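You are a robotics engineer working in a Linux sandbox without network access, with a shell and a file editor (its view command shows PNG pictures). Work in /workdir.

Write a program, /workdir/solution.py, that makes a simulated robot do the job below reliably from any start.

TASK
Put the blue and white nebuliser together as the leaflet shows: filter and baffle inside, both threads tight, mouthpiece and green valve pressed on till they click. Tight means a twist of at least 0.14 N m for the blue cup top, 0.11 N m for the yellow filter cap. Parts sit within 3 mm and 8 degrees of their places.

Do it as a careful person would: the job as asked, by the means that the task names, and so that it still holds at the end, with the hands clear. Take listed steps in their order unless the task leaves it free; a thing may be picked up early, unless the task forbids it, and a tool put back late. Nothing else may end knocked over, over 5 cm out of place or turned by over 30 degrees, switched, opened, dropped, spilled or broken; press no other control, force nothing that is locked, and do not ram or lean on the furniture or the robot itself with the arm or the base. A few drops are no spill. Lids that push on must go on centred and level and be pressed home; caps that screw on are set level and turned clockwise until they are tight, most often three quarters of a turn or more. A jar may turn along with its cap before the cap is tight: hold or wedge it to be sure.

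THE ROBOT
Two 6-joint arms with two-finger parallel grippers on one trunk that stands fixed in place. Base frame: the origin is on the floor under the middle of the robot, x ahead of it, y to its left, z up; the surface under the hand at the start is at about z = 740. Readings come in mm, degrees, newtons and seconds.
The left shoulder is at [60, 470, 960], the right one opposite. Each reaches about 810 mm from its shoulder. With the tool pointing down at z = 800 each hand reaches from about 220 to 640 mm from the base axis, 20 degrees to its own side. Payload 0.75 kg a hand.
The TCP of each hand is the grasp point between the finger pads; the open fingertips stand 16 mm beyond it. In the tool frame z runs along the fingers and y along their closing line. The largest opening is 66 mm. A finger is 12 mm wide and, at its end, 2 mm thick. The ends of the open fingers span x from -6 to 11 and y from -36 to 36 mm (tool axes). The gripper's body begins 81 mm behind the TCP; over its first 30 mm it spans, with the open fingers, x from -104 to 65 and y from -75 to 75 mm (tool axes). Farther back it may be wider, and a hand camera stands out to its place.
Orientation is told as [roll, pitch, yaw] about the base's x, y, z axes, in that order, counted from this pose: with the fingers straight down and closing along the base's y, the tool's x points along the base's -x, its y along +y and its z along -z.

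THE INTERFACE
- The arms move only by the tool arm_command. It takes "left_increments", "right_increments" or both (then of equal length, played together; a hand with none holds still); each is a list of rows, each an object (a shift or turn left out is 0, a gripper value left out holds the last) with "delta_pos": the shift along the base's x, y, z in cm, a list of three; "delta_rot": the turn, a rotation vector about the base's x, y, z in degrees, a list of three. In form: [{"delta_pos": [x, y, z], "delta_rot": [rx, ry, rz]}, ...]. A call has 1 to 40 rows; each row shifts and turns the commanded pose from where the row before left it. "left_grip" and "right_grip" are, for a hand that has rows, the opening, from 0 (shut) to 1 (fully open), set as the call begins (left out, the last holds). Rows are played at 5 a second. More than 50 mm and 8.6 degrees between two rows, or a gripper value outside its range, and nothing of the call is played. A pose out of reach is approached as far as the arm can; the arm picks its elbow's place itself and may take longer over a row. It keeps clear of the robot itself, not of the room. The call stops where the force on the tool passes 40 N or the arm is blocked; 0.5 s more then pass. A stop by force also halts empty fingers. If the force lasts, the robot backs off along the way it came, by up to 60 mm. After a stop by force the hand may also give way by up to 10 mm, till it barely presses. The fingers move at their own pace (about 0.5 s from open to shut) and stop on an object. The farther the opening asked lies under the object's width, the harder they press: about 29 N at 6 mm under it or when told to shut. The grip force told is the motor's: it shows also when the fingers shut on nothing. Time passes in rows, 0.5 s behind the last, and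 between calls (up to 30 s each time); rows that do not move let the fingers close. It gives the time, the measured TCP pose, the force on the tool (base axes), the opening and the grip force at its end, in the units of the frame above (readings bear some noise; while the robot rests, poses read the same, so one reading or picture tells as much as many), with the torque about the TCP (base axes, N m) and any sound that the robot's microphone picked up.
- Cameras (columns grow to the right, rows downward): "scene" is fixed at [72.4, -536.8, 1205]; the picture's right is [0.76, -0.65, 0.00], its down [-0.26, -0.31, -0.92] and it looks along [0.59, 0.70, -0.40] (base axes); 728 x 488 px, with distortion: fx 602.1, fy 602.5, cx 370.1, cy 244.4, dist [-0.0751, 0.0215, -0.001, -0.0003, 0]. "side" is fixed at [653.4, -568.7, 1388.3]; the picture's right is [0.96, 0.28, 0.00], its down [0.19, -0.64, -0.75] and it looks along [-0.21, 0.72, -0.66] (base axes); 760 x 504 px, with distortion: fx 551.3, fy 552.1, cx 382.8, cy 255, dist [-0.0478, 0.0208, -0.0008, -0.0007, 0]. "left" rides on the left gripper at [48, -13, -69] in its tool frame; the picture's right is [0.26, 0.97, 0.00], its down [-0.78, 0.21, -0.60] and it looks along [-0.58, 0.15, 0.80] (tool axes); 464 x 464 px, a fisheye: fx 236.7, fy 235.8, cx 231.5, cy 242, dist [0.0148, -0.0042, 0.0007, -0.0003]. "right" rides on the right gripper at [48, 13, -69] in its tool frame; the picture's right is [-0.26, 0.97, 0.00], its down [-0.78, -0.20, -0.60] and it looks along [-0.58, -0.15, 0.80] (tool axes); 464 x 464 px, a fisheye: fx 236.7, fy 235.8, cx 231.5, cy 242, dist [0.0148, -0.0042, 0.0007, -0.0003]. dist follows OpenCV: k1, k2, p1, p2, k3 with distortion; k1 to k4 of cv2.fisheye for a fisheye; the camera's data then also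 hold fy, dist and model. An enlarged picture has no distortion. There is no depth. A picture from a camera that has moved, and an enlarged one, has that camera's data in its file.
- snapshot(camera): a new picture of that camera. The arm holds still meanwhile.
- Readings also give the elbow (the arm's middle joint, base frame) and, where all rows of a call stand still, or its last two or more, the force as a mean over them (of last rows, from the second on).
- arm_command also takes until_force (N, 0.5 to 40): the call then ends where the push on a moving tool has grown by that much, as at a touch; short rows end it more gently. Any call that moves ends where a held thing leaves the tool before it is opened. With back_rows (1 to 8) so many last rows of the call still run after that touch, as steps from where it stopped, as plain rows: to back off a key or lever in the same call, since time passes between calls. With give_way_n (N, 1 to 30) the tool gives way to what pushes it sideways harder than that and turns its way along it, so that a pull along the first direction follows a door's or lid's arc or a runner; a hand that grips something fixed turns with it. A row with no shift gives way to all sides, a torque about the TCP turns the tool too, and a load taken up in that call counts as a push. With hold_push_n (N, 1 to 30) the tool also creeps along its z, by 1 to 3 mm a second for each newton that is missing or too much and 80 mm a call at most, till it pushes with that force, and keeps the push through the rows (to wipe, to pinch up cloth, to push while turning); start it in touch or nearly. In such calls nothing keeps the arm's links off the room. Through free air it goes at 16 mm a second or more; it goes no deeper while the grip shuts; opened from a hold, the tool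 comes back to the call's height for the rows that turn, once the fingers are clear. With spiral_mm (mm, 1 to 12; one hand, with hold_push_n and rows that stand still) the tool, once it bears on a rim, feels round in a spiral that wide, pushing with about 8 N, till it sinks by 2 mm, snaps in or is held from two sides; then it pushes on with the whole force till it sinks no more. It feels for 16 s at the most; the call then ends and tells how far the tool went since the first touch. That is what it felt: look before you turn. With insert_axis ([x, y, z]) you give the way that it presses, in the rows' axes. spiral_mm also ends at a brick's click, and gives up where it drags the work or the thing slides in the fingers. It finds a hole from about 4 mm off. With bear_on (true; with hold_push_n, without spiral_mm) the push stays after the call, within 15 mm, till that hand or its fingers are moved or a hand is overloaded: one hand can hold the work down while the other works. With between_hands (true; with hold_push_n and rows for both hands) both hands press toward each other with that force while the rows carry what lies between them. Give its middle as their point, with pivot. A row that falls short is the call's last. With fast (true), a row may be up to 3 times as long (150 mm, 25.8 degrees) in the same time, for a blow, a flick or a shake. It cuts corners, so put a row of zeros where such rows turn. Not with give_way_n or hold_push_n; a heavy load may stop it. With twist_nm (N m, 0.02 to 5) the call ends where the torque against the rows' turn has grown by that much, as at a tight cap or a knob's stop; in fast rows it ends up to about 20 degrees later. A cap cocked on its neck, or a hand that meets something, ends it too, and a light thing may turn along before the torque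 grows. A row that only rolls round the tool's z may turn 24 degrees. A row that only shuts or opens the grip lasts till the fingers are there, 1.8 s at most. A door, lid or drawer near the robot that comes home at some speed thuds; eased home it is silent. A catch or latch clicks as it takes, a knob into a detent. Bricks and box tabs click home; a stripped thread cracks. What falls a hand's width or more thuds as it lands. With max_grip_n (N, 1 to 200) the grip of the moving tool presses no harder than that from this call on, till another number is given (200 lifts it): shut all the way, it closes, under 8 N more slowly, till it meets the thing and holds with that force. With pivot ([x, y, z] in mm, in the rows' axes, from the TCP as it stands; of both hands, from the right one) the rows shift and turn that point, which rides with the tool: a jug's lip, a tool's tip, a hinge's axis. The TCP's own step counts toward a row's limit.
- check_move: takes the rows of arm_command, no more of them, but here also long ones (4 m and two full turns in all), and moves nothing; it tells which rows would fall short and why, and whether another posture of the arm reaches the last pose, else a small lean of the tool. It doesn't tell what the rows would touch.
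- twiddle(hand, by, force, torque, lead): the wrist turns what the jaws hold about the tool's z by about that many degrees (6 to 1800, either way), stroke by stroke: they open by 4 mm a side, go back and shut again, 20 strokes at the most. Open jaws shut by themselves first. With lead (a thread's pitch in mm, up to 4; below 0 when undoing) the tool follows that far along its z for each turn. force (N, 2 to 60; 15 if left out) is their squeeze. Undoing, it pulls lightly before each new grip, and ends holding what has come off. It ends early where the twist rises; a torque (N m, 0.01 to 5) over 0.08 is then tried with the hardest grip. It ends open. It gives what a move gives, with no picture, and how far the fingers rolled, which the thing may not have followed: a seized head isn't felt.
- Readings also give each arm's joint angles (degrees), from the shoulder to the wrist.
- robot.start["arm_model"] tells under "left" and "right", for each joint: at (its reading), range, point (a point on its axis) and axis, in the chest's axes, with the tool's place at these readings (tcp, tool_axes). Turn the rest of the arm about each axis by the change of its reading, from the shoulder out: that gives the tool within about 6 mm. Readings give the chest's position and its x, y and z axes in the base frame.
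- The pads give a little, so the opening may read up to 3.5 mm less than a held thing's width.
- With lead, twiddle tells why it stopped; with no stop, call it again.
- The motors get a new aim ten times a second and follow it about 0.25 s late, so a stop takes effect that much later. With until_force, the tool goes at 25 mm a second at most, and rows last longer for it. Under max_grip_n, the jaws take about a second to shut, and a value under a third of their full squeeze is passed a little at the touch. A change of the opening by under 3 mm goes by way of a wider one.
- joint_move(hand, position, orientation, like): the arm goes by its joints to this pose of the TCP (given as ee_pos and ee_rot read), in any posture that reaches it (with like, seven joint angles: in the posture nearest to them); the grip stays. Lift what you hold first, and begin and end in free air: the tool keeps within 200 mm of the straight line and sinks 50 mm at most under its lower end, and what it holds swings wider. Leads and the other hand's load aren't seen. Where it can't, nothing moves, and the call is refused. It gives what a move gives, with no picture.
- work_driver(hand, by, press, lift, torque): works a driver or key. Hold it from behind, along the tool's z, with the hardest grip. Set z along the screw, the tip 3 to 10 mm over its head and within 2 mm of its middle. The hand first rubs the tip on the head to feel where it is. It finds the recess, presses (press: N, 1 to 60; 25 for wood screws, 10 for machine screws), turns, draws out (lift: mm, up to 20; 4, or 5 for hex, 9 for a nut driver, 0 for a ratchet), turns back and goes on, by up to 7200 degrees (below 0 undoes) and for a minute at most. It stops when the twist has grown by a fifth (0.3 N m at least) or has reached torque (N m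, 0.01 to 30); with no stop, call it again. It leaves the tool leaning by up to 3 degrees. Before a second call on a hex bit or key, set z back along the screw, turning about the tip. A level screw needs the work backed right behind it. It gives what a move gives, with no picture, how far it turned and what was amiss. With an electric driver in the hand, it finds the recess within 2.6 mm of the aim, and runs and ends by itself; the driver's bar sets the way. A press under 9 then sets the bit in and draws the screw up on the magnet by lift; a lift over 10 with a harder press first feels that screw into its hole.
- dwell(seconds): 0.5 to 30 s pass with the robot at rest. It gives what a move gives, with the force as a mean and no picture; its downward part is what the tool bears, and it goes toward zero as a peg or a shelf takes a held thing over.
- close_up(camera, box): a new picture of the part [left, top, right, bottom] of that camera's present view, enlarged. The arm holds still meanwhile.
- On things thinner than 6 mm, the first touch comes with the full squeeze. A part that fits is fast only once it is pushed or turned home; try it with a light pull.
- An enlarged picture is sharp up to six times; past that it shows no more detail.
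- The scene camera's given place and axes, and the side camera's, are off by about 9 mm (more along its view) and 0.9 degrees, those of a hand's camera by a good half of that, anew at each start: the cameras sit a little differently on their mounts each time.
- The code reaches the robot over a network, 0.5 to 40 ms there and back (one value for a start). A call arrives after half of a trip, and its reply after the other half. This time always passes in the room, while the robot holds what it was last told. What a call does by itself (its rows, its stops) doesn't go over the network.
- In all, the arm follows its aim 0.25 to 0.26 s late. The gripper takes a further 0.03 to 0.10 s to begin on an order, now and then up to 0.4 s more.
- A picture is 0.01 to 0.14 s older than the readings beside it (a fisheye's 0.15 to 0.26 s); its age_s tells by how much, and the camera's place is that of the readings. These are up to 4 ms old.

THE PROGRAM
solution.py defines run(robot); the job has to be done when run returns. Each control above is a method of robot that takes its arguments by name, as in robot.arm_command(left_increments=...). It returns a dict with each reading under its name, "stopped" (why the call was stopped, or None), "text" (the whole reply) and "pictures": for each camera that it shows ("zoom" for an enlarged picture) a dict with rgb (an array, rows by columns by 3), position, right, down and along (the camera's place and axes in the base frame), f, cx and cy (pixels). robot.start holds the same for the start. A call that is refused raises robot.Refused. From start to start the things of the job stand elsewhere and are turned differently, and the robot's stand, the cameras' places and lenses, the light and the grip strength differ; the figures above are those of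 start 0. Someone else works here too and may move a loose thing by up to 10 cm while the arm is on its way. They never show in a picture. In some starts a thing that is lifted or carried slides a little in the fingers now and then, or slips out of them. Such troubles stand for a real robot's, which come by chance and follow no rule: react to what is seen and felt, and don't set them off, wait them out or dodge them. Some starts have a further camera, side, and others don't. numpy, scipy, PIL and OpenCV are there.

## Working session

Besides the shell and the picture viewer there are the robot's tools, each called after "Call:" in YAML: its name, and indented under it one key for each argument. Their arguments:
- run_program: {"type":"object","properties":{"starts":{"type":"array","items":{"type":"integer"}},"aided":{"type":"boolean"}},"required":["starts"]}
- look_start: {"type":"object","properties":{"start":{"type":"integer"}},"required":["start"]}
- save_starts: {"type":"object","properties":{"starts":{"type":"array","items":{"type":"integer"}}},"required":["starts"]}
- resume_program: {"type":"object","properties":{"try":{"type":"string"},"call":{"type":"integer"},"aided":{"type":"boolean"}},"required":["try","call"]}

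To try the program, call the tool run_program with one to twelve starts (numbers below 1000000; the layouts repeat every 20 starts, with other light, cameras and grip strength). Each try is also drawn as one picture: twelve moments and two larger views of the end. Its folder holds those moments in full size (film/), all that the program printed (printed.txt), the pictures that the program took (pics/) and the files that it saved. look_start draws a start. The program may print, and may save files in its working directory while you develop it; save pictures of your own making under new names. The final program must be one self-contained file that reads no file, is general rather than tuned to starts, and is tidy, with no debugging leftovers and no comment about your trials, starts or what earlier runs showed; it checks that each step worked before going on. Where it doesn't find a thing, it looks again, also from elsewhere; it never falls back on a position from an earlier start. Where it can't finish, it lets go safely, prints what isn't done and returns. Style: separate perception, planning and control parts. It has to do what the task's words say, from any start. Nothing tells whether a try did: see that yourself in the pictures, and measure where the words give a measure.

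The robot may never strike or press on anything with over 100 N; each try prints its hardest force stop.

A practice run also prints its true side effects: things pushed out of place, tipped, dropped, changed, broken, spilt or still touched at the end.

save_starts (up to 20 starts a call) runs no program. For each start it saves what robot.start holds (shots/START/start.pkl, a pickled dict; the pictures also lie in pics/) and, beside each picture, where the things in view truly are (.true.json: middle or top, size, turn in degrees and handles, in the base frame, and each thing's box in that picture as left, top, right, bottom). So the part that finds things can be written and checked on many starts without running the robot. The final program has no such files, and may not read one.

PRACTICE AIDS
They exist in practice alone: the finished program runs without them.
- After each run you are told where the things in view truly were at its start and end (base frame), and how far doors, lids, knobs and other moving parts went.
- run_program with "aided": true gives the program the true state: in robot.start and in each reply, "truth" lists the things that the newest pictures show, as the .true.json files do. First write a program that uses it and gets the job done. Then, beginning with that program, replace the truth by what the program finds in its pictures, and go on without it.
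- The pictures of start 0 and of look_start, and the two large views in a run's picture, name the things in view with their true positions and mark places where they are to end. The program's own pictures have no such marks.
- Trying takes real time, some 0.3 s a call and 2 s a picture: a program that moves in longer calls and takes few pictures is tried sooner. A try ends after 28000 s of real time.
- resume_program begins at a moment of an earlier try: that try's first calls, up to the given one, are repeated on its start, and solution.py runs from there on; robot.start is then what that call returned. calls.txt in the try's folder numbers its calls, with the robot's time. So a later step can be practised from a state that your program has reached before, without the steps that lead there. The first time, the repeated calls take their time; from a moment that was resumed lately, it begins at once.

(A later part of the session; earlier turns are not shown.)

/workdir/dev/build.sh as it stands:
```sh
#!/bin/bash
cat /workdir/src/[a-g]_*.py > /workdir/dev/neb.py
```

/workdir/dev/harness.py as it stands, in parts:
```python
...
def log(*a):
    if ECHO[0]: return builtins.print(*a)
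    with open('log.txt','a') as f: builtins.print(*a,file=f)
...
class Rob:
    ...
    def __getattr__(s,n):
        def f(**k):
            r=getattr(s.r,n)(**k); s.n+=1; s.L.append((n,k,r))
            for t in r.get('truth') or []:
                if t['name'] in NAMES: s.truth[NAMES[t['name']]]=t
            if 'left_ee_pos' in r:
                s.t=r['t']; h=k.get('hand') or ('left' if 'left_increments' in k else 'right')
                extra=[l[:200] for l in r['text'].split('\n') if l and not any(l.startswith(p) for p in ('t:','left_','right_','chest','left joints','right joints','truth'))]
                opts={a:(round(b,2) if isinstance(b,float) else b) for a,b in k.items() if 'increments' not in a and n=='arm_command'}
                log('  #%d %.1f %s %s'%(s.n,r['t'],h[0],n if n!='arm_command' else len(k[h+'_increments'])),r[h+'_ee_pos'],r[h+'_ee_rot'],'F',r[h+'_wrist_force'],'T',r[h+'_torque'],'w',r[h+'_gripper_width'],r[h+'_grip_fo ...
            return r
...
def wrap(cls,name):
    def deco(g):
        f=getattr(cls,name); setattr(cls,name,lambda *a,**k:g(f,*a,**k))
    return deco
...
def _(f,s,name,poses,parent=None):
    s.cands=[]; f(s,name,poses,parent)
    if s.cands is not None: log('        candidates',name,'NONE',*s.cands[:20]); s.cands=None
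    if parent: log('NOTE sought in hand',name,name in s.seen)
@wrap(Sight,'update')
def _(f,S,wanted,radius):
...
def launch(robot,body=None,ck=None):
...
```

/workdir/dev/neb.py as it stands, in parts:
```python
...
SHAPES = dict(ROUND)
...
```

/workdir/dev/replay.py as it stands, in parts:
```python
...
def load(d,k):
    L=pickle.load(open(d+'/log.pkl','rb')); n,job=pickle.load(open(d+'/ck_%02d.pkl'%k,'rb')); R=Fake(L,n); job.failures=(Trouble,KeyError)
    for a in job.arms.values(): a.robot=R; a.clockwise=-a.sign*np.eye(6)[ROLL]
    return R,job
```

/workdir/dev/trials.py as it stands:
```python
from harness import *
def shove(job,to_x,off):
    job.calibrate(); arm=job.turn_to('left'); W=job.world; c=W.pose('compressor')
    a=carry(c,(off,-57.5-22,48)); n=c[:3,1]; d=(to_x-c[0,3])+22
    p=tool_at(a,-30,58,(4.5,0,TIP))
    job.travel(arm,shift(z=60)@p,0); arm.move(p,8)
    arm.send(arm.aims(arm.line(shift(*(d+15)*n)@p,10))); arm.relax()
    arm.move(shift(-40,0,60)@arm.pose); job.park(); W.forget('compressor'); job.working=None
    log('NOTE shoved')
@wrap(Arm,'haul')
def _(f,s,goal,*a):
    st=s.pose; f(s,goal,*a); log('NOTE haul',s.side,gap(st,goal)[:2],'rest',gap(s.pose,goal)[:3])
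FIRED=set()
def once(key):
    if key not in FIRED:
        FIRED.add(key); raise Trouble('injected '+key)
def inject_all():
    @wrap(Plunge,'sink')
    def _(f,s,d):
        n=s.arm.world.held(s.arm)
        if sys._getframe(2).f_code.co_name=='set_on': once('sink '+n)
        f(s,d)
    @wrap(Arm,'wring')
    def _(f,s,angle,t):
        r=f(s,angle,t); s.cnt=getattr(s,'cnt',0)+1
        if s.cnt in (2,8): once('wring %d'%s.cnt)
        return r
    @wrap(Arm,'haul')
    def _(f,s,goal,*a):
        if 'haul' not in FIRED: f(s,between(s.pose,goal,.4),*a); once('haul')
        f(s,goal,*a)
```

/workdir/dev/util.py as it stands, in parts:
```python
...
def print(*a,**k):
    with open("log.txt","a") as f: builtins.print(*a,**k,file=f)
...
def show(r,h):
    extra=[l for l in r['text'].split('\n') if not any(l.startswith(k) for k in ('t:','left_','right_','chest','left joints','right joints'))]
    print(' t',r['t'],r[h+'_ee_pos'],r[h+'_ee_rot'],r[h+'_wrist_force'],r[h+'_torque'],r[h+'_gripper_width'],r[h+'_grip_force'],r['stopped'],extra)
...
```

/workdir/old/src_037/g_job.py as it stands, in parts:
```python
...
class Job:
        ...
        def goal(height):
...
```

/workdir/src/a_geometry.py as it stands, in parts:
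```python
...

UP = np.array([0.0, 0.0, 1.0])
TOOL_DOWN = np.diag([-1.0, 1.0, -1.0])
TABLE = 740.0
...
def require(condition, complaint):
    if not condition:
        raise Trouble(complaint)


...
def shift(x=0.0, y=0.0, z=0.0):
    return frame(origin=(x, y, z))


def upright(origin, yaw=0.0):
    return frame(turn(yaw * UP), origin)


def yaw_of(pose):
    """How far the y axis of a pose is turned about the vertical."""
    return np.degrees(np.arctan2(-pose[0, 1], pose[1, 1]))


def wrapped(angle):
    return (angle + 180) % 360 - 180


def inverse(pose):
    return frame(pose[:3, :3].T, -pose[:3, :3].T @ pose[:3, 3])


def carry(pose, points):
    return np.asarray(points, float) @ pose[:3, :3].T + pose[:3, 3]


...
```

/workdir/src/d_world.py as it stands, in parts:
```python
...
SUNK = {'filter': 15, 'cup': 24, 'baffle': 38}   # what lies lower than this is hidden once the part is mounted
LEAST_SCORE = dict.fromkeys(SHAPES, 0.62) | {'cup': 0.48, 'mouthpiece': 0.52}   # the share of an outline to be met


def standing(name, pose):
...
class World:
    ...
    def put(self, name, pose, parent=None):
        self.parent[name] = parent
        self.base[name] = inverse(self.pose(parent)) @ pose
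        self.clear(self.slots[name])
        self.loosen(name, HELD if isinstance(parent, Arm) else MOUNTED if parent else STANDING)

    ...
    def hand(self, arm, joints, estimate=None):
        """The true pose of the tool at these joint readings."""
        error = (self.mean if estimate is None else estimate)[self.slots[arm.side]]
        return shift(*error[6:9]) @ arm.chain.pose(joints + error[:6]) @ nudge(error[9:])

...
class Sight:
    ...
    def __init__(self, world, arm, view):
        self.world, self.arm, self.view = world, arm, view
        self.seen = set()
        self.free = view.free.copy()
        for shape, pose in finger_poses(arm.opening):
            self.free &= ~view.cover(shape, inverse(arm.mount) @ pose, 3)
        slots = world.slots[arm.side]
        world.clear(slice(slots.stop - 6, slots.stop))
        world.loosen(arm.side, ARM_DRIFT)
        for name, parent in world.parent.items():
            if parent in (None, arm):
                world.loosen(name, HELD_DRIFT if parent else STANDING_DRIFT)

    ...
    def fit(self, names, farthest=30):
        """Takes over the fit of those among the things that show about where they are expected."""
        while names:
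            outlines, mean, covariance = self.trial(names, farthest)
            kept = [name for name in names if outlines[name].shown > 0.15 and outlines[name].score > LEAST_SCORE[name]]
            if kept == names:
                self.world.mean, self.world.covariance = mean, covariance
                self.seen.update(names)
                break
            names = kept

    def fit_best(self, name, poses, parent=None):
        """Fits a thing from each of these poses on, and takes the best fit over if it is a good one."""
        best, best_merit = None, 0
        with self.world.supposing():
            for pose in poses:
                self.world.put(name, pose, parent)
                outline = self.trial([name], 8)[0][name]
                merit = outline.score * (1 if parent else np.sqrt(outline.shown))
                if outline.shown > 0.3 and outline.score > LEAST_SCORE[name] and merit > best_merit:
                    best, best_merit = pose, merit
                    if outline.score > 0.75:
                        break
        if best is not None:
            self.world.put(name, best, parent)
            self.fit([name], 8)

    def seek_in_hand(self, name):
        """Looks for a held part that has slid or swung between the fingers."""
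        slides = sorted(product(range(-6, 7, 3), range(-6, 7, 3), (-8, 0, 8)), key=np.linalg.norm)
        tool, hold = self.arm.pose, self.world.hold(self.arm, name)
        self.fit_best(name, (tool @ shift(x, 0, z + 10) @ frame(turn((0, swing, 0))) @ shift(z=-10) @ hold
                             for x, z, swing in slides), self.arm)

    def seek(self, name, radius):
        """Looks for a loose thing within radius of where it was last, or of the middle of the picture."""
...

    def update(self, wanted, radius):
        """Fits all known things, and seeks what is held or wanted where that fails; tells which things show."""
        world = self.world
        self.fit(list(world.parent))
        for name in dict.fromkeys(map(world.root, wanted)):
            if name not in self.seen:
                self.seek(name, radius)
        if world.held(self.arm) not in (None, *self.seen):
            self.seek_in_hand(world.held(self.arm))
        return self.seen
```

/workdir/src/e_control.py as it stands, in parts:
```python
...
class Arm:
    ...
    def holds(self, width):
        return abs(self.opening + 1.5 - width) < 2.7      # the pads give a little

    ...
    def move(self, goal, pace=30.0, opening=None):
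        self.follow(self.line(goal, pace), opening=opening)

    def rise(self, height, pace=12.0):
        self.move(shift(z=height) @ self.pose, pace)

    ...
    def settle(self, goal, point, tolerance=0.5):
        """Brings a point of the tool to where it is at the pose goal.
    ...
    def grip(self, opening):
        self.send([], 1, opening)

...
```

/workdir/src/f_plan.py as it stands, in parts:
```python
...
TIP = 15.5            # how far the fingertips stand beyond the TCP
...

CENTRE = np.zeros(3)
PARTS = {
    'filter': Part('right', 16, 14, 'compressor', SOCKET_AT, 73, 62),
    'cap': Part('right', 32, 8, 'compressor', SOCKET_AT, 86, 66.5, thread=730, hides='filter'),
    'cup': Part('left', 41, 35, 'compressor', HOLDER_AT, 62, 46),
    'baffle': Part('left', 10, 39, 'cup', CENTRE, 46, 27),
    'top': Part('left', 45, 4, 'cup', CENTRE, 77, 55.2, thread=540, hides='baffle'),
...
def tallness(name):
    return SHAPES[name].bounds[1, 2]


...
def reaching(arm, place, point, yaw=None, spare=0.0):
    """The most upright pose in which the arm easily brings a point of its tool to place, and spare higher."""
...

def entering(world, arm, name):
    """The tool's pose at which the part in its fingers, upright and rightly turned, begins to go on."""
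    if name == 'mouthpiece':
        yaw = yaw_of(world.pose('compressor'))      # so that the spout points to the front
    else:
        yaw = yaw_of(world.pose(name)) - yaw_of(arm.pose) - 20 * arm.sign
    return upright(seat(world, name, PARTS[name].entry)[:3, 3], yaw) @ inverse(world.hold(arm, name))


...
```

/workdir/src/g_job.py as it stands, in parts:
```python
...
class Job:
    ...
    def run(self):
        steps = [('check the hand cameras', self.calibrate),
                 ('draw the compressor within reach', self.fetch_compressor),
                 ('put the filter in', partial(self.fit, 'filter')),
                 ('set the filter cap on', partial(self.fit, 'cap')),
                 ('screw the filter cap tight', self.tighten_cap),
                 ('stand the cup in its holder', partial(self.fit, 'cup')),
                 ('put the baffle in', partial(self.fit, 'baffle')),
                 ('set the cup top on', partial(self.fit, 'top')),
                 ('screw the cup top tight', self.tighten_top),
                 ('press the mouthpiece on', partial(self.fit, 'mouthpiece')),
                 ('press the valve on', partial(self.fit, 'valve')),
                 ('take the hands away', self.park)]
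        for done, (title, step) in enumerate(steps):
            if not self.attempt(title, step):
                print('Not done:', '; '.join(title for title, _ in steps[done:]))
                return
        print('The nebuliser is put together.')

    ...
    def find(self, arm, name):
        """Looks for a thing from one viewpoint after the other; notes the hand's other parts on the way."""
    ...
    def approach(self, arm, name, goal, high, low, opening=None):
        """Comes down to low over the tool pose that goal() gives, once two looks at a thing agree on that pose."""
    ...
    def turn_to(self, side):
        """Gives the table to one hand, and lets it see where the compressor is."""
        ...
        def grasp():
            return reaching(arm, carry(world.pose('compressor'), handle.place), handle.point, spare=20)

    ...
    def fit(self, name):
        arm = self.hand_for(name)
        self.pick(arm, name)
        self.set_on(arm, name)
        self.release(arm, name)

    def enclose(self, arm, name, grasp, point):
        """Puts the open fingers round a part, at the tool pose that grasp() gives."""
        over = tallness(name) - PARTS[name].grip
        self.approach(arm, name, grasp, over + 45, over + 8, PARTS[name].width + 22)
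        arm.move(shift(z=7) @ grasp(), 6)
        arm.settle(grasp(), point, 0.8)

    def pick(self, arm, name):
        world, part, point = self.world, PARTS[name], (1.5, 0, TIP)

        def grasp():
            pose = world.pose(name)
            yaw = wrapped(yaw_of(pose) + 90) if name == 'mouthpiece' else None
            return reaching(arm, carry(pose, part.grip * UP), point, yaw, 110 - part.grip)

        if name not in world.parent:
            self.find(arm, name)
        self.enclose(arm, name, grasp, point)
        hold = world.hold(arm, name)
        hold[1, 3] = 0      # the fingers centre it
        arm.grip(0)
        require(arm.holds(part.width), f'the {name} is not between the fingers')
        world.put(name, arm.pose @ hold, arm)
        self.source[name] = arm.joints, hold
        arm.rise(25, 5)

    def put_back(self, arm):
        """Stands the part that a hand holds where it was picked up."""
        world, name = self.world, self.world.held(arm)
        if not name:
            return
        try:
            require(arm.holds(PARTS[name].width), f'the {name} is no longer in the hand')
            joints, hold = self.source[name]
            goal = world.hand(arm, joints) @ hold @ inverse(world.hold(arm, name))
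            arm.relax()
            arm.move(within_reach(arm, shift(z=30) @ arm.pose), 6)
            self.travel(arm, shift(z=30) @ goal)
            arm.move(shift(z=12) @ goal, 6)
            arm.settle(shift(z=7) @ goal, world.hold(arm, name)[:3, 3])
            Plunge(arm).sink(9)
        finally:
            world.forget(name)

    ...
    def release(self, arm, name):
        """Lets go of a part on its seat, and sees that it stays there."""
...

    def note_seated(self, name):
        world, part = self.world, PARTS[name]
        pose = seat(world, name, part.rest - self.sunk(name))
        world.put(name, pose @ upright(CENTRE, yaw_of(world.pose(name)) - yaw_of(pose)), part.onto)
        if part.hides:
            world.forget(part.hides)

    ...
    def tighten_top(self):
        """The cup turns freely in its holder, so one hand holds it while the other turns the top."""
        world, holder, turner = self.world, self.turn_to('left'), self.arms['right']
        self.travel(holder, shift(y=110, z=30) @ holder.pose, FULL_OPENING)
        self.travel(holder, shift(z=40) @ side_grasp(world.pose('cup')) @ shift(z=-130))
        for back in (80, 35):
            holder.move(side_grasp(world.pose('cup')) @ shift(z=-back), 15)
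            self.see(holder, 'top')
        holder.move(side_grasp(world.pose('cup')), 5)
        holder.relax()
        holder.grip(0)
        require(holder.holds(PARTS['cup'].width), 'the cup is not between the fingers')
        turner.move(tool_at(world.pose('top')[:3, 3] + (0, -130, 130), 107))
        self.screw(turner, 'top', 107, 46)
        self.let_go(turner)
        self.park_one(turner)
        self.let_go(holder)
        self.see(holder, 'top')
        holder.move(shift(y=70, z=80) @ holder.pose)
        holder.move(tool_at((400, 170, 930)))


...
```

```bash
cd /workdir; python3 - <<'E'
p='src/d_world.py'; s=open(p).read()
s=s.replace("        self.seen = set()\n","        self.seen = {}      # the things that show, with their scores\n")
s=s.replace("                self.seen.update(names)\n","                self.seen.update((name, outlines[name].score) for name in names)\n")
s=s.replace("                    if outline.score > 0.75:\n","                    if outline.score > SURE_SCORE:\n")
s=s.replace("""LEAST_SCORE = dict.fromkeys(SHAPES, 0.62) | {'cup': 0.48, 'mouthpiece': 0.52}   # the share of an outline to be met
""","""LEAST_SCORE = dict.fromkeys(SHAPES, 0.62) | {'cup': 0.48, 'mouthpiece': 0.52}   # the share of an outline to be met
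SURE_SCORE = 0.75
""")
s=s.replace('''    def seek_in_hand(self, name):''','''    def seek_twisted(self, name):
        """Looks for a part that has turned about its own axis."""
        pose, twists = self.world.pose(name), sorted(range(-40, 41, 10), key=abs)
        self.fit_best(name, (pose @ upright(CENTRE, twist) for twist in twists), self.world.parent[name])

    def seek_in_hand(self, name):''')
old=s[s.index("    def update(self, wanted, radius):"):]
new='''    def update(self, wanted, radius):
        """Fits all known things, and seeks what is held or wanted where that fails; tells which things show."""
        world, held = self.world, self.world.held(self.arm)
        self.fit(list(world.parent))
        for name in dict.fromkeys(map(world.root, wanted)):
            if name not in self.seen:
                self.seek(name, radius)
        if 'mouthpiece' in {held, *wanted} & set(world.parent) and self.seen.get('mouthpiece', 0) < SURE_SCORE:
            self.seek_twisted('mouthpiece')
        if held and held not in self.seen:
            self.seek_in_hand(held)
        return self.seen


'''
s=s.replace(old,new); open(p,'w').write(s)
p='src/f_plan.py'; s=open(p).read()
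s=s.replace("CENTRE = np.zeros(3)\n","")
s=s.replace('''def entering(world, arm, name):''','''def top_grasp(world, arm, name, point):
    """The fingers round a part from above, upright enough for the arm to carry it high; a spout stays free."""
    pose = world.pose(name)
    place = carry(pose, PARTS[name].grip * UP)
    yaw = wrapped(yaw_of(pose) + 90) if name == 'mouthpiece' else None
    return reaching(arm, place, point, yaw, max(TABLE + 114 - place[2], 30))


def spout_error(world):
    """How far the mouthpiece has to turn for its spout to point to the compressor's front."""
    return wrapped(yaw_of(world.pose('compressor')) - yaw_of(world.pose('mouthpiece')))


def entering(world, arm, name):''')
s=s.replace("""        yaw = yaw_of(world.pose('compressor'))      # so that the spout points to the front
""","""        yaw = yaw_of(world.pose(name)) + spout_error(world)
""")
open(p,'w').write(s)
p='src/a_geometry.py'; s=open(p).read()
s=s.replace("UP = np.array([0.0, 0.0, 1.0])\n","CENTRE = np.zeros(3)\nUP = np.array([0.0, 0.0, 1.0])\n"); open(p,'w').write(s)
p='src/g_job.py'; s=open(p).read()
old=s[s.index("    def enclose("):s.index("    def put_back(")]
new='''    def enclose(self, arm, name, grasp, point):
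        """Puts the open fingers round a part, at the tool pose that grasp() gives."""
        over = tallness(name) - PARTS[name].grip
        self.approach(arm, name, grasp, over + 45, over + 8, PARTS[name].width + 22)
        arm.move(shift(z=7) @ grasp(), 6)
        arm.settle(grasp(), point, 0.8)

    def take(self, arm, name):
        """Shuts the fingers on a part; tells how it lies in the hand."""
        point = (1.5, 0, TIP)
        self.enclose(arm, name, partial(top_grasp, self.world, arm, name, point), point)
        hold = self.world.hold(arm, name)
        hold[1, 3] = 0      # the fingers centre it
        self.pinch(arm, name)
        return hold

    def pinch(self, arm, name):
        arm.grip(0)
        require(arm.holds(PARTS[name].width), f'the {name} is not between the fingers')

    def pick(self, arm, name):
        if name not in self.world.parent:
            self.find(arm, name)
        hold = self.take(arm, name)
        self.world.put(name, arm.pose @ hold, arm)
        self.source[name] = arm.joints, hold
        arm.rise(25, 5)

'''
s=s.replace(old,new)
s=s.replace("""            arm.grip(0)
            require(arm.holds(part.width), f'the {name} is not between the fingers')
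            before""","""            self.pinch(arm, name)
            before""")
s=s.replace("""        holder.grip(0)
        require(holder.holds(PARTS['cup'].width), 'the cup is not between the fingers')
""","""        self.pinch(holder, 'cup')
""")
s=s.replace('''    def note_seated(self, name):''','''    def aim_spout(self):
        """The cup turns freely in its holder, so a spout that points aside can still be swung round."""
        world, arm = self.world, self.turn_to('left')
        for _ in range(2):
            if abs(spout_error(world)) > 3.5:
                hold = self.take(arm, 'mouthpiece')
                arm.move(world.pose('mouthpiece') @ upright(CENTRE, spout_error(world)) @ inverse(hold), 3)
                world.put('mouthpiece', arm.pose @ hold, 'top')
                self.release(arm, 'mouthpiece')
        require(abs(spout_error(world)) < 5, 'the spout points aside')

    def note_seated(self, name):''')
s=s.replace("""                 ('press the valve on',""","""                 ('point the spout to the front', self.aim_spout),
                 ('press the valve on',""")
open(p,'w').write(s)
p='dev/harness.py'; s=open(p).read()
s=s.replace("    if parent: log('NOTE sought in hand',name,name in s.seen)\n","")
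s=s.replace("@wrap(Sight,'update')","@wrap(Sight,'seek_in_hand')\ndef _(f,s,name):\n    f(s,name); log('NOTE sought in hand',name,name in s.seen)\n@wrap(Sight,'update')")
open(p,'w').write(s)
E
sh dev/build.sh; awk 'length>120{print FILENAME": "FNR}' src/*.py
cat > solution.py <<'E'
import sys; sys.path.insert(0,'/workdir/dev')
from trials import *
def run(robot):
    a=(18,-27,9,-12)[int(robot.start['left_ee_pos'][0]*10)%4]
    @wrap(Arm,'settle')
    def _(f,s,goal,point,*k):
        W=s.world
        if W.held(s)=='mouthpiece':
            log('NOTE twist',a); hold=W.hold(s,'mouthpiece'); goal=goal@hold@upright(CENTRE,a)@inverse(hold)
            s.move(shift(z=5)@goal,5); W.put('mouthpiece',W.pose('mouthpiece')@upright(CENTRE,-a),s)
        f(s,goal,point,*k)
    launch(robot)
E
```

```text
(no output)
```

Call:
run_program:
  starts: [1,5,9,12]
  aided: true

```text
start 1: the program ran to its end; ended at 829 s after 485 calls; force stops 0; side effects: none; picture: runs/045_start1/film.png
truly, at the start (base frame, mm): nebuliser compressor middle [518.0, -23.0, 776.0], turned -66.0 degrees; white air filter middle [505.0, -205.0, 756.0], turned -90.0 degrees; medicine cup middle [584.0, 144.0, 775.0], turned -90.0 degrees; orange baffle middle [502.0, 144.0, 769.0], turned -90.0 degrees; yellow filter cap middle [585.0, -205.0, 757.0], turned -90.0 degrees; blue cup top middle [502.0, 237.0, 764.0], turned -90.0 degrees; white mouthpiece middle [579.0, 237.0, 765.0], turned -90.0 degrees; green valve cap middle [544.0, 192.0, 752.0], turned -90.0 degrees; air filter tray middle [545.0, -205.0, 746.0], turned -90.0 degrees; nebuliser parts tray middle [544.0, 192.0, 748.0], turned -90.0 degrees
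truly, at the end (base frame, mm): nebuliser compressor middle [344.0, -27.0, 776.0], turned -66.0 degrees; white air filter middle [372.0, -70.0, 814.0], turned -101.0 degrees; medicine cup middle [336.0, 10.0, 817.0], turned -97.0 degrees; orange baffle middle [336.0, 10.0, 839.0], turned -81.0 degrees; yellow filter cap middle [372.0, -70.0, 816.0], turned -153.0 degrees; blue cup top middle [336.0, 10.0, 858.0], turned 80.0 degrees; white mouthpiece middle [321.0, 3.0, 888.0], turned -65.0 degrees; green valve cap middle [336.0, 10.0, 908.0], turned -81.0 degrees; nebuliser parts tray middle [543.0, 192.0, 748.0], turned -90.0 degrees; air filter tray middle [544.0, -205.0, 746.0], turned -90.0 degrees
The nebuliser is put together.

start 5: the program ran to its end; ended at 751 s after 443 calls; force stops 0; side effects: none; picture: runs/045_start5/film.png
truly, at the start (base frame, mm): nebuliser compressor middle [535.0, -30.0, 776.0], turned -107.0 degrees; white air filter middle [505.0, -205.0, 756.0], turned -90.0 degrees; medicine cup middle [585.0, 147.0, 775.0], turned -90.0 degrees; orange baffle middle [503.0, 147.0, 769.0], turned -90.0 degrees; yellow filter cap middle [585.0, -205.0, 757.0], turned -90.0 degrees; blue cup top middle [503.0, 240.0, 764.0], turned -90.0 degrees; white mouthpiece middle [580.0, 240.0, 765.0], turned -90.0 degrees; green valve cap middle [545.0, 195.0, 752.0], turned -90.0 degrees; nebuliser parts tray middle [545.0, 195.0, 748.0], turned -90.0 degrees; air filter tray middle [545.0, -205.0, 746.0], turned -90.0 degrees
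truly, at the end (base frame, mm): nebuliser compressor middle [306.0, -25.0, 776.0], turned -106.0 degrees; white air filter middle [299.0, -75.0, 814.0], turned -111.0 degrees; medicine cup middle [325.0, 9.0, 817.0], turned -45.0 degrees; yellow filter cap middle [300.0, -75.0, 816.0], turned -111.0 degrees; blue cup top middle [325.0, 9.0, 858.0], turned 112.0 degrees; white mouthpiece middle [309.0, 14.0, 888.0], turned -106.0 degrees; green valve cap middle [325.0, 9.0, 908.0], turned -81.0 degrees; air filter tray middle [545.0, -205.0, 746.0], turned -90.0 degrees; nebuliser parts tray middle [544.0, 195.0, 748.0], turned -90.0 degrees
The nebuliser is put together.

start 9: the program ran to its end; ended at 835 s after 490 calls; force stops 0; side effects: none; picture: runs/045_start9/film.png
truly, at the start (base frame, mm): nebuliser compressor middle [542.0, -27.0, 776.0], turned -115.0 degrees; white air filter middle [505.0, -205.0, 756.0], turned -90.0 degrees; medicine cup middle [585.0, 147.0, 775.0], turned -90.0 degrees; orange baffle middle [503.0, 147.0, 769.0], turned -90.0 degrees; yellow filter cap middle [585.0, -205.0, 757.0], turned -90.0 degrees; blue cup top middle [503.0, 240.0, 764.0], turned -90.0 degrees; white mouthpiece middle [580.0, 240.0, 765.0], turned -90.0 degrees; green valve cap middle [545.0, 195.0, 752.0], turned -90.0 degrees; air filter tray middle [545.0, -205.0, 746.0], turned -90.0 degrees; nebuliser parts tray middle [545.0, 195.0, 748.0], turned -90.0 degrees
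truly, at the end (base frame, mm): nebuliser compressor middle [309.0, -28.0, 776.0], turned -114.0 degrees; white air filter middle [297.0, -77.0, 814.0], turned -103.0 degrees; medicine cup middle [332.0, 4.0, 817.0], turned -65.0 degrees; orange baffle middle [332.0, 4.0, 839.0], turned -50.0 degrees; yellow filter cap middle [296.0, -77.0, 816.0], turned -87.0 degrees; blue cup top middle [332.0, 4.0, 858.0], turned 109.0 degrees; white mouthpiece middle [316.0, 11.0, 888.0], turned -115.0 degrees; green valve cap middle [332.0, 3.0, 908.0], turned -81.0 degrees; air filter tray middle [545.0, -205.0, 746.0], turned -90.0 degrees; nebuliser parts tray middle [545.0, 194.0, 748.0], turned -90.0 degrees
The nebuliser is put together.

start 12: the program ran to its end; ended at 842 s after 500 calls; force stops 0; side effects: none; picture: runs/045_start12/film.png
truly, at the start (base frame, mm): nebuliser compressor middle [530.0, -10.0, 776.0], turned -83.0 degrees; white air filter middle [505.0, -205.0, 756.0], turned -90.0 degrees; medicine cup middle [585.0, 147.0, 775.0], turned -90.0 degrees; orange baffle middle [503.0, 147.0, 769.0], turned -90.0 degrees; yellow filter cap middle [585.0, -205.0, 757.0], turned -90.0 degrees; blue cup top middle [503.0, 240.0, 764.0], turned -90.0 degrees; white mouthpiece middle [580.0, 240.0, 765.0], turned -90.0 degrees; green valve cap middle [545.0, 195.0, 752.0], turned -90.0 degrees; nebuliser parts tray middle [545.0, 195.0, 748.0], turned -90.0 degrees; air filter tray middle [545.0, -205.0, 746.0], turned -90.0 degrees
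truly, at the end (base frame, mm): nebuliser compressor middle [330.0, -32.0, 776.0], turned -82.0 degrees; white air filter middle [345.0, -80.0, 814.0], turned -101.0 degrees; medicine cup middle [333.0, 6.0, 817.0], turned -94.0 degrees; orange baffle middle [333.0, 6.0, 839.0], turned -92.0 degrees; yellow filter cap middle [345.0, -81.0, 816.0], turned -115.0 degrees; blue cup top middle [333.0, 6.0, 858.0], turned 79.0 degrees; white mouthpiece middle [316.0, 4.0, 888.0], turned -82.0 degrees; green valve cap middle [333.0, 6.0, 908.0], turned -81.0 degrees; nebuliser parts tray middle [544.0, 195.0, 748.0], turned -90.0 degrees; air filter tray middle [544.0, -206.0, 746.0], turned -90.0 degrees
The nebuliser is put together.
```

```bash
cd /workdir; python3 dev/summ.py 045; python3 dev/truthslides.py 045; for s in 1 5 9 12; do sed -n '/NOTE twist/,/CHECKPOINT 11/p' runs/045_start$s/log.txt | grep -E "NOTE|mouthpiece sh|candid" | cut -c1-170; done; python3 - <<'E'
import pickle
L=pickle.load(open('/workdir/runs/045_start5/log.pkl','rb'))
x=[(n,t['centre'],t.get('tilt')) for n,(a,k,r) in enumerate(L) for t in r.get('truth') or [] if 'baffle' in t['name']]
print(len(L),x[-3:])
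E
```

```text
045_start1 13@485 snaps 2 <NOTE haul left [-173.1    2.5] rest [1.7 2.8 0.1] #30> <MOVED compressor [-174.   -3.] #34> T788/0.35 T536/0.46 <NOTE twist 18 #404>
045_start5 13@443 snaps 2 <NOTE haul left [-229.1    3.2] rest [ 0.9 -2.5 -0.8] #33> <MOVED compressor [-229.    6.] #37> T745/0.35 T543/0.34 <NOTE twist -27 #368>
045_start9 13@490 snaps 2 <NOTE haul left [-234.2    0.5] rest [ 0.7 -1.1 -1. ] #33> <MOVED compressor [-231.    1.] #37> T723/0.42 T536/0.43 <NOTE twist -12 #401>
045_start12 13@500 snaps 2 <NOTE haul left [-199.4  -26.1] rest [ 3.4 -2.5 -0.9] #30> <MOVED compressor [-201.  -22.] #34> T749/0.35 T537/0.38 <NOTE twist 18 #420>
045_start1 12 #220 baffle d[-2.9 -1.8  0.4] yaw 9 tilt 0>0 z871>928
045_start12 12 
045_start5 12 #58 filter d[0.  2.2 0.5] yaw -25 tilt 1>0 z829>872 | #66 filter d[-0.3  0.6  0.1] yaw 15 tilt 1>1 z849>849 | #170 cup d[-3.6 -5.3 -1.8] yaw 0 tilt 0>0 z857>890 | #173 cup d[-1.2 -0.5  0.6] yaw 8 tilt 0>0 z890>860 | #233 top d[-2.  -4.7 -1.6] yaw -8 tilt 1>0 z849>909 | #364 mouthpiece d[-2.  -5.8 -1.2] yaw 5 tilt 0>1 z855>936 | #370 mouthpiece d[ 4.2  0.9 -0.8] yaw 0 tilt 2>2 z918>913 | #404 mouth
045_start9 12 #97 cap d[-3.5  1.  -3.9] yaw 12 tilt 0>1 z794>876 | #221 baffle d[-0.1 -1.9 -1.8] yaw 12 tilt 0>1 z883>933
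NOTE twist 18
        candidates ['mouthpiece'] 0.56 0.50 0.75 0.44 0.75 0.44 0.47 0.42 0.39
     +mouthpiece sh 1.00 sc 0.75 [345.3  10.5 865.7] yaw -47.7 in top [-0.1 -0.6 28.5] tilt [0.1 0.5] TRUE [335.6  10.4 866. ] yaw -48.0 tilt 0
     +mouthpiece sh 1.00 sc 0.78 [345.3  10.5 865.8] yaw -47.7 in top [-0.2 -0.7 28.6] tilt [0.2 0.6] TRUE [335.6  10.4 866. ] yaw -48.0 tilt 0
        candidates ['mouthpiece'] 0.74 0.54 0.49 0.52 0.44 0.44 0.41 0.43 0.40
     +mouthpiece sh 1.00 sc 0.74 [345.3  10.4 866.3] yaw -47.6 in top [-0.2 -0.8 29. ] tilt [0.2 0.9] TRUE [335.6  10.4 866. ] yaw -48.0 tilt 0
        candidates ['mouthpiece'] 0.73 0.53 0.73 0.49 0.45 0.41 0.41 0.42 0.38
     +mouthpiece sh 1.00 sc 0.73 [345.2  10.6 866.2] yaw -64.8 in top [-0.3 -0.5 29. ] tilt [0.2 0. ] TRUE [336.4  10.2 866. ] yaw -65.0 tilt 0
NOTE twist -27
        candidates ['mouthpiece'] 0.44 0.49 0.45 0.75
     +mouthpiece sh 1.00 sc 0.75 [331.3   7.2 865.4] yaw -131.1 in top [-0.  -0.2 27.7] tilt [ 1.1 -0.4] TRUE [324.8   8.8 866. ] yaw -131.0 tilt 0
        candidates ['mouthpiece'] 0.69 0.68 0.70 0.44 0.46 0.39 0.37 0.41 0.35
     +mouthpiece sh 1.00 sc 0.70 [331.    7.5 866. ] yaw -131.0 in top [-0.3 -0.1 28.3] tilt [ 0.9 -0.1] TRUE [324.8   8.8 866. ] yaw -131.0 tilt 0
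        candidates ['mouthpiece'] 0.74 0.51 0.73 0.44 0.47 0.46 0.40 0.43 0.39
     +mouthpiece sh 1.00 sc 0.74 [330.8   7.5 866.1] yaw -131.4 in top [-0.6 -0.  28.4] tilt [ 1.2 -0.3] TRUE [324.8   8.8 866. ] yaw -131.0 tilt 0
     +mouthpiece sh 1.00 sc 0.80 [331.3   7.4 866. ] yaw -106.5 in top [ 0.  -0.1 28.3] tilt [0.3 0.2] TRUE [325.3   9.3 866. ] yaw -106.0 tilt 1
NOTE twist -12
        candidates ['mouthpiece'] 0.75 0.75
     +mouthpiece sh 1.00 sc 0.75 [334.    5.6 865.5] yaw -127.2 in top [-0.  -0.3 27.5] tilt [ 1.3 -0.2] TRUE [332.6   3.8 866. ] yaw -127.0 tilt 0
        candidates ['mouthpiece'] 0.72 0.66 0.72 0.42 0.50 0.42 0.43 0.44 0.37
     +mouthpiece sh 1.00 sc 0.72 [333.8   5.9 866.1] yaw -126.8 in top [-0.2 -0.1 28.1] tilt [1. 0.] TRUE [332.6   3.8 866. ] yaw -127.0 tilt 0
     +mouthpiece sh 1.00 sc 0.79 [333.7   6.  866.4] yaw -127.2 in top [-0.3 -0.1 28.3] tilt [ 0.9 -0.1] TRUE [332.6   3.8 866. ] yaw -127.0 tilt 0
     +mouthpiece sh 1.00 sc 0.81 [333.6   5.9 866.3] yaw -114.1 in top [-0.3 -0.2 28.2] tilt [ 0.2 -0.1] TRUE [331.5   3.1 866. ] yaw -114.0 tilt 1
NOTE twist 18
        candidates ['mouthpiece'] 0.50 0.49 0.74 0.44 0.74 0.43 0.75
     +mouthpiece sh 1.00 sc 0.75 [332.4   7.7 866.6] yaw -62.4 in top [-0.2  0.1 28.5] tilt [ 0.6 -0.1] TRUE [333.1   6.7 866. ] yaw -63.0 tilt 1
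        candidates ['mouthpiece'] 0.65 0.65 0.65 0.41 0.36 0.40 0.35 0.36 0.36
     +mouthpiece sh 1.00 sc 0.65 [332.4   7.6 867.1] yaw -62.9 in top [-0.3 -0.1 28.9] tilt [ 0.8 -0.2] TRUE [333.1   6.7 866. ] yaw -63.0 tilt 1
        candidates ['mouthpiece'] 0.69 0.68 0.69 0.42 0.37 0.40 0.38 0.38 0.36
     +mouthpiece sh 1.00 sc 0.69 [332.1   7.8 867.3] yaw -62.6 in top [-0.5 -0.1 29.1] tilt [ 0.9 -0.2] TRUE [333.1   6.7 866. ] yaw -63.0 tilt 1
        candidates ['mouthpiece'] 0.68 0.43 0.69 0.40 0.37 0.35 0.34 0.37 0.35
     +mouthpiece sh 1.00 sc 0.69 [332.3   7.5 867.4] yaw -81.1 in top [-0.3 -0.3 29.2] tilt [0.2 0.4] TRUE [332.8   6.4 866. ] yaw -82.0 tilt 0
444 [(441, [325.0, 9.0, 839.0], 0), (442, [325.0, 9.0, 839.0], 0), (443, [325.0, 9.0, 839.0], 0)]
```

```bash
cd /workdir; sh dev/build.sh; wc dev/neb.py
```

```text
 1551  8378 72875 dev/neb.py
```

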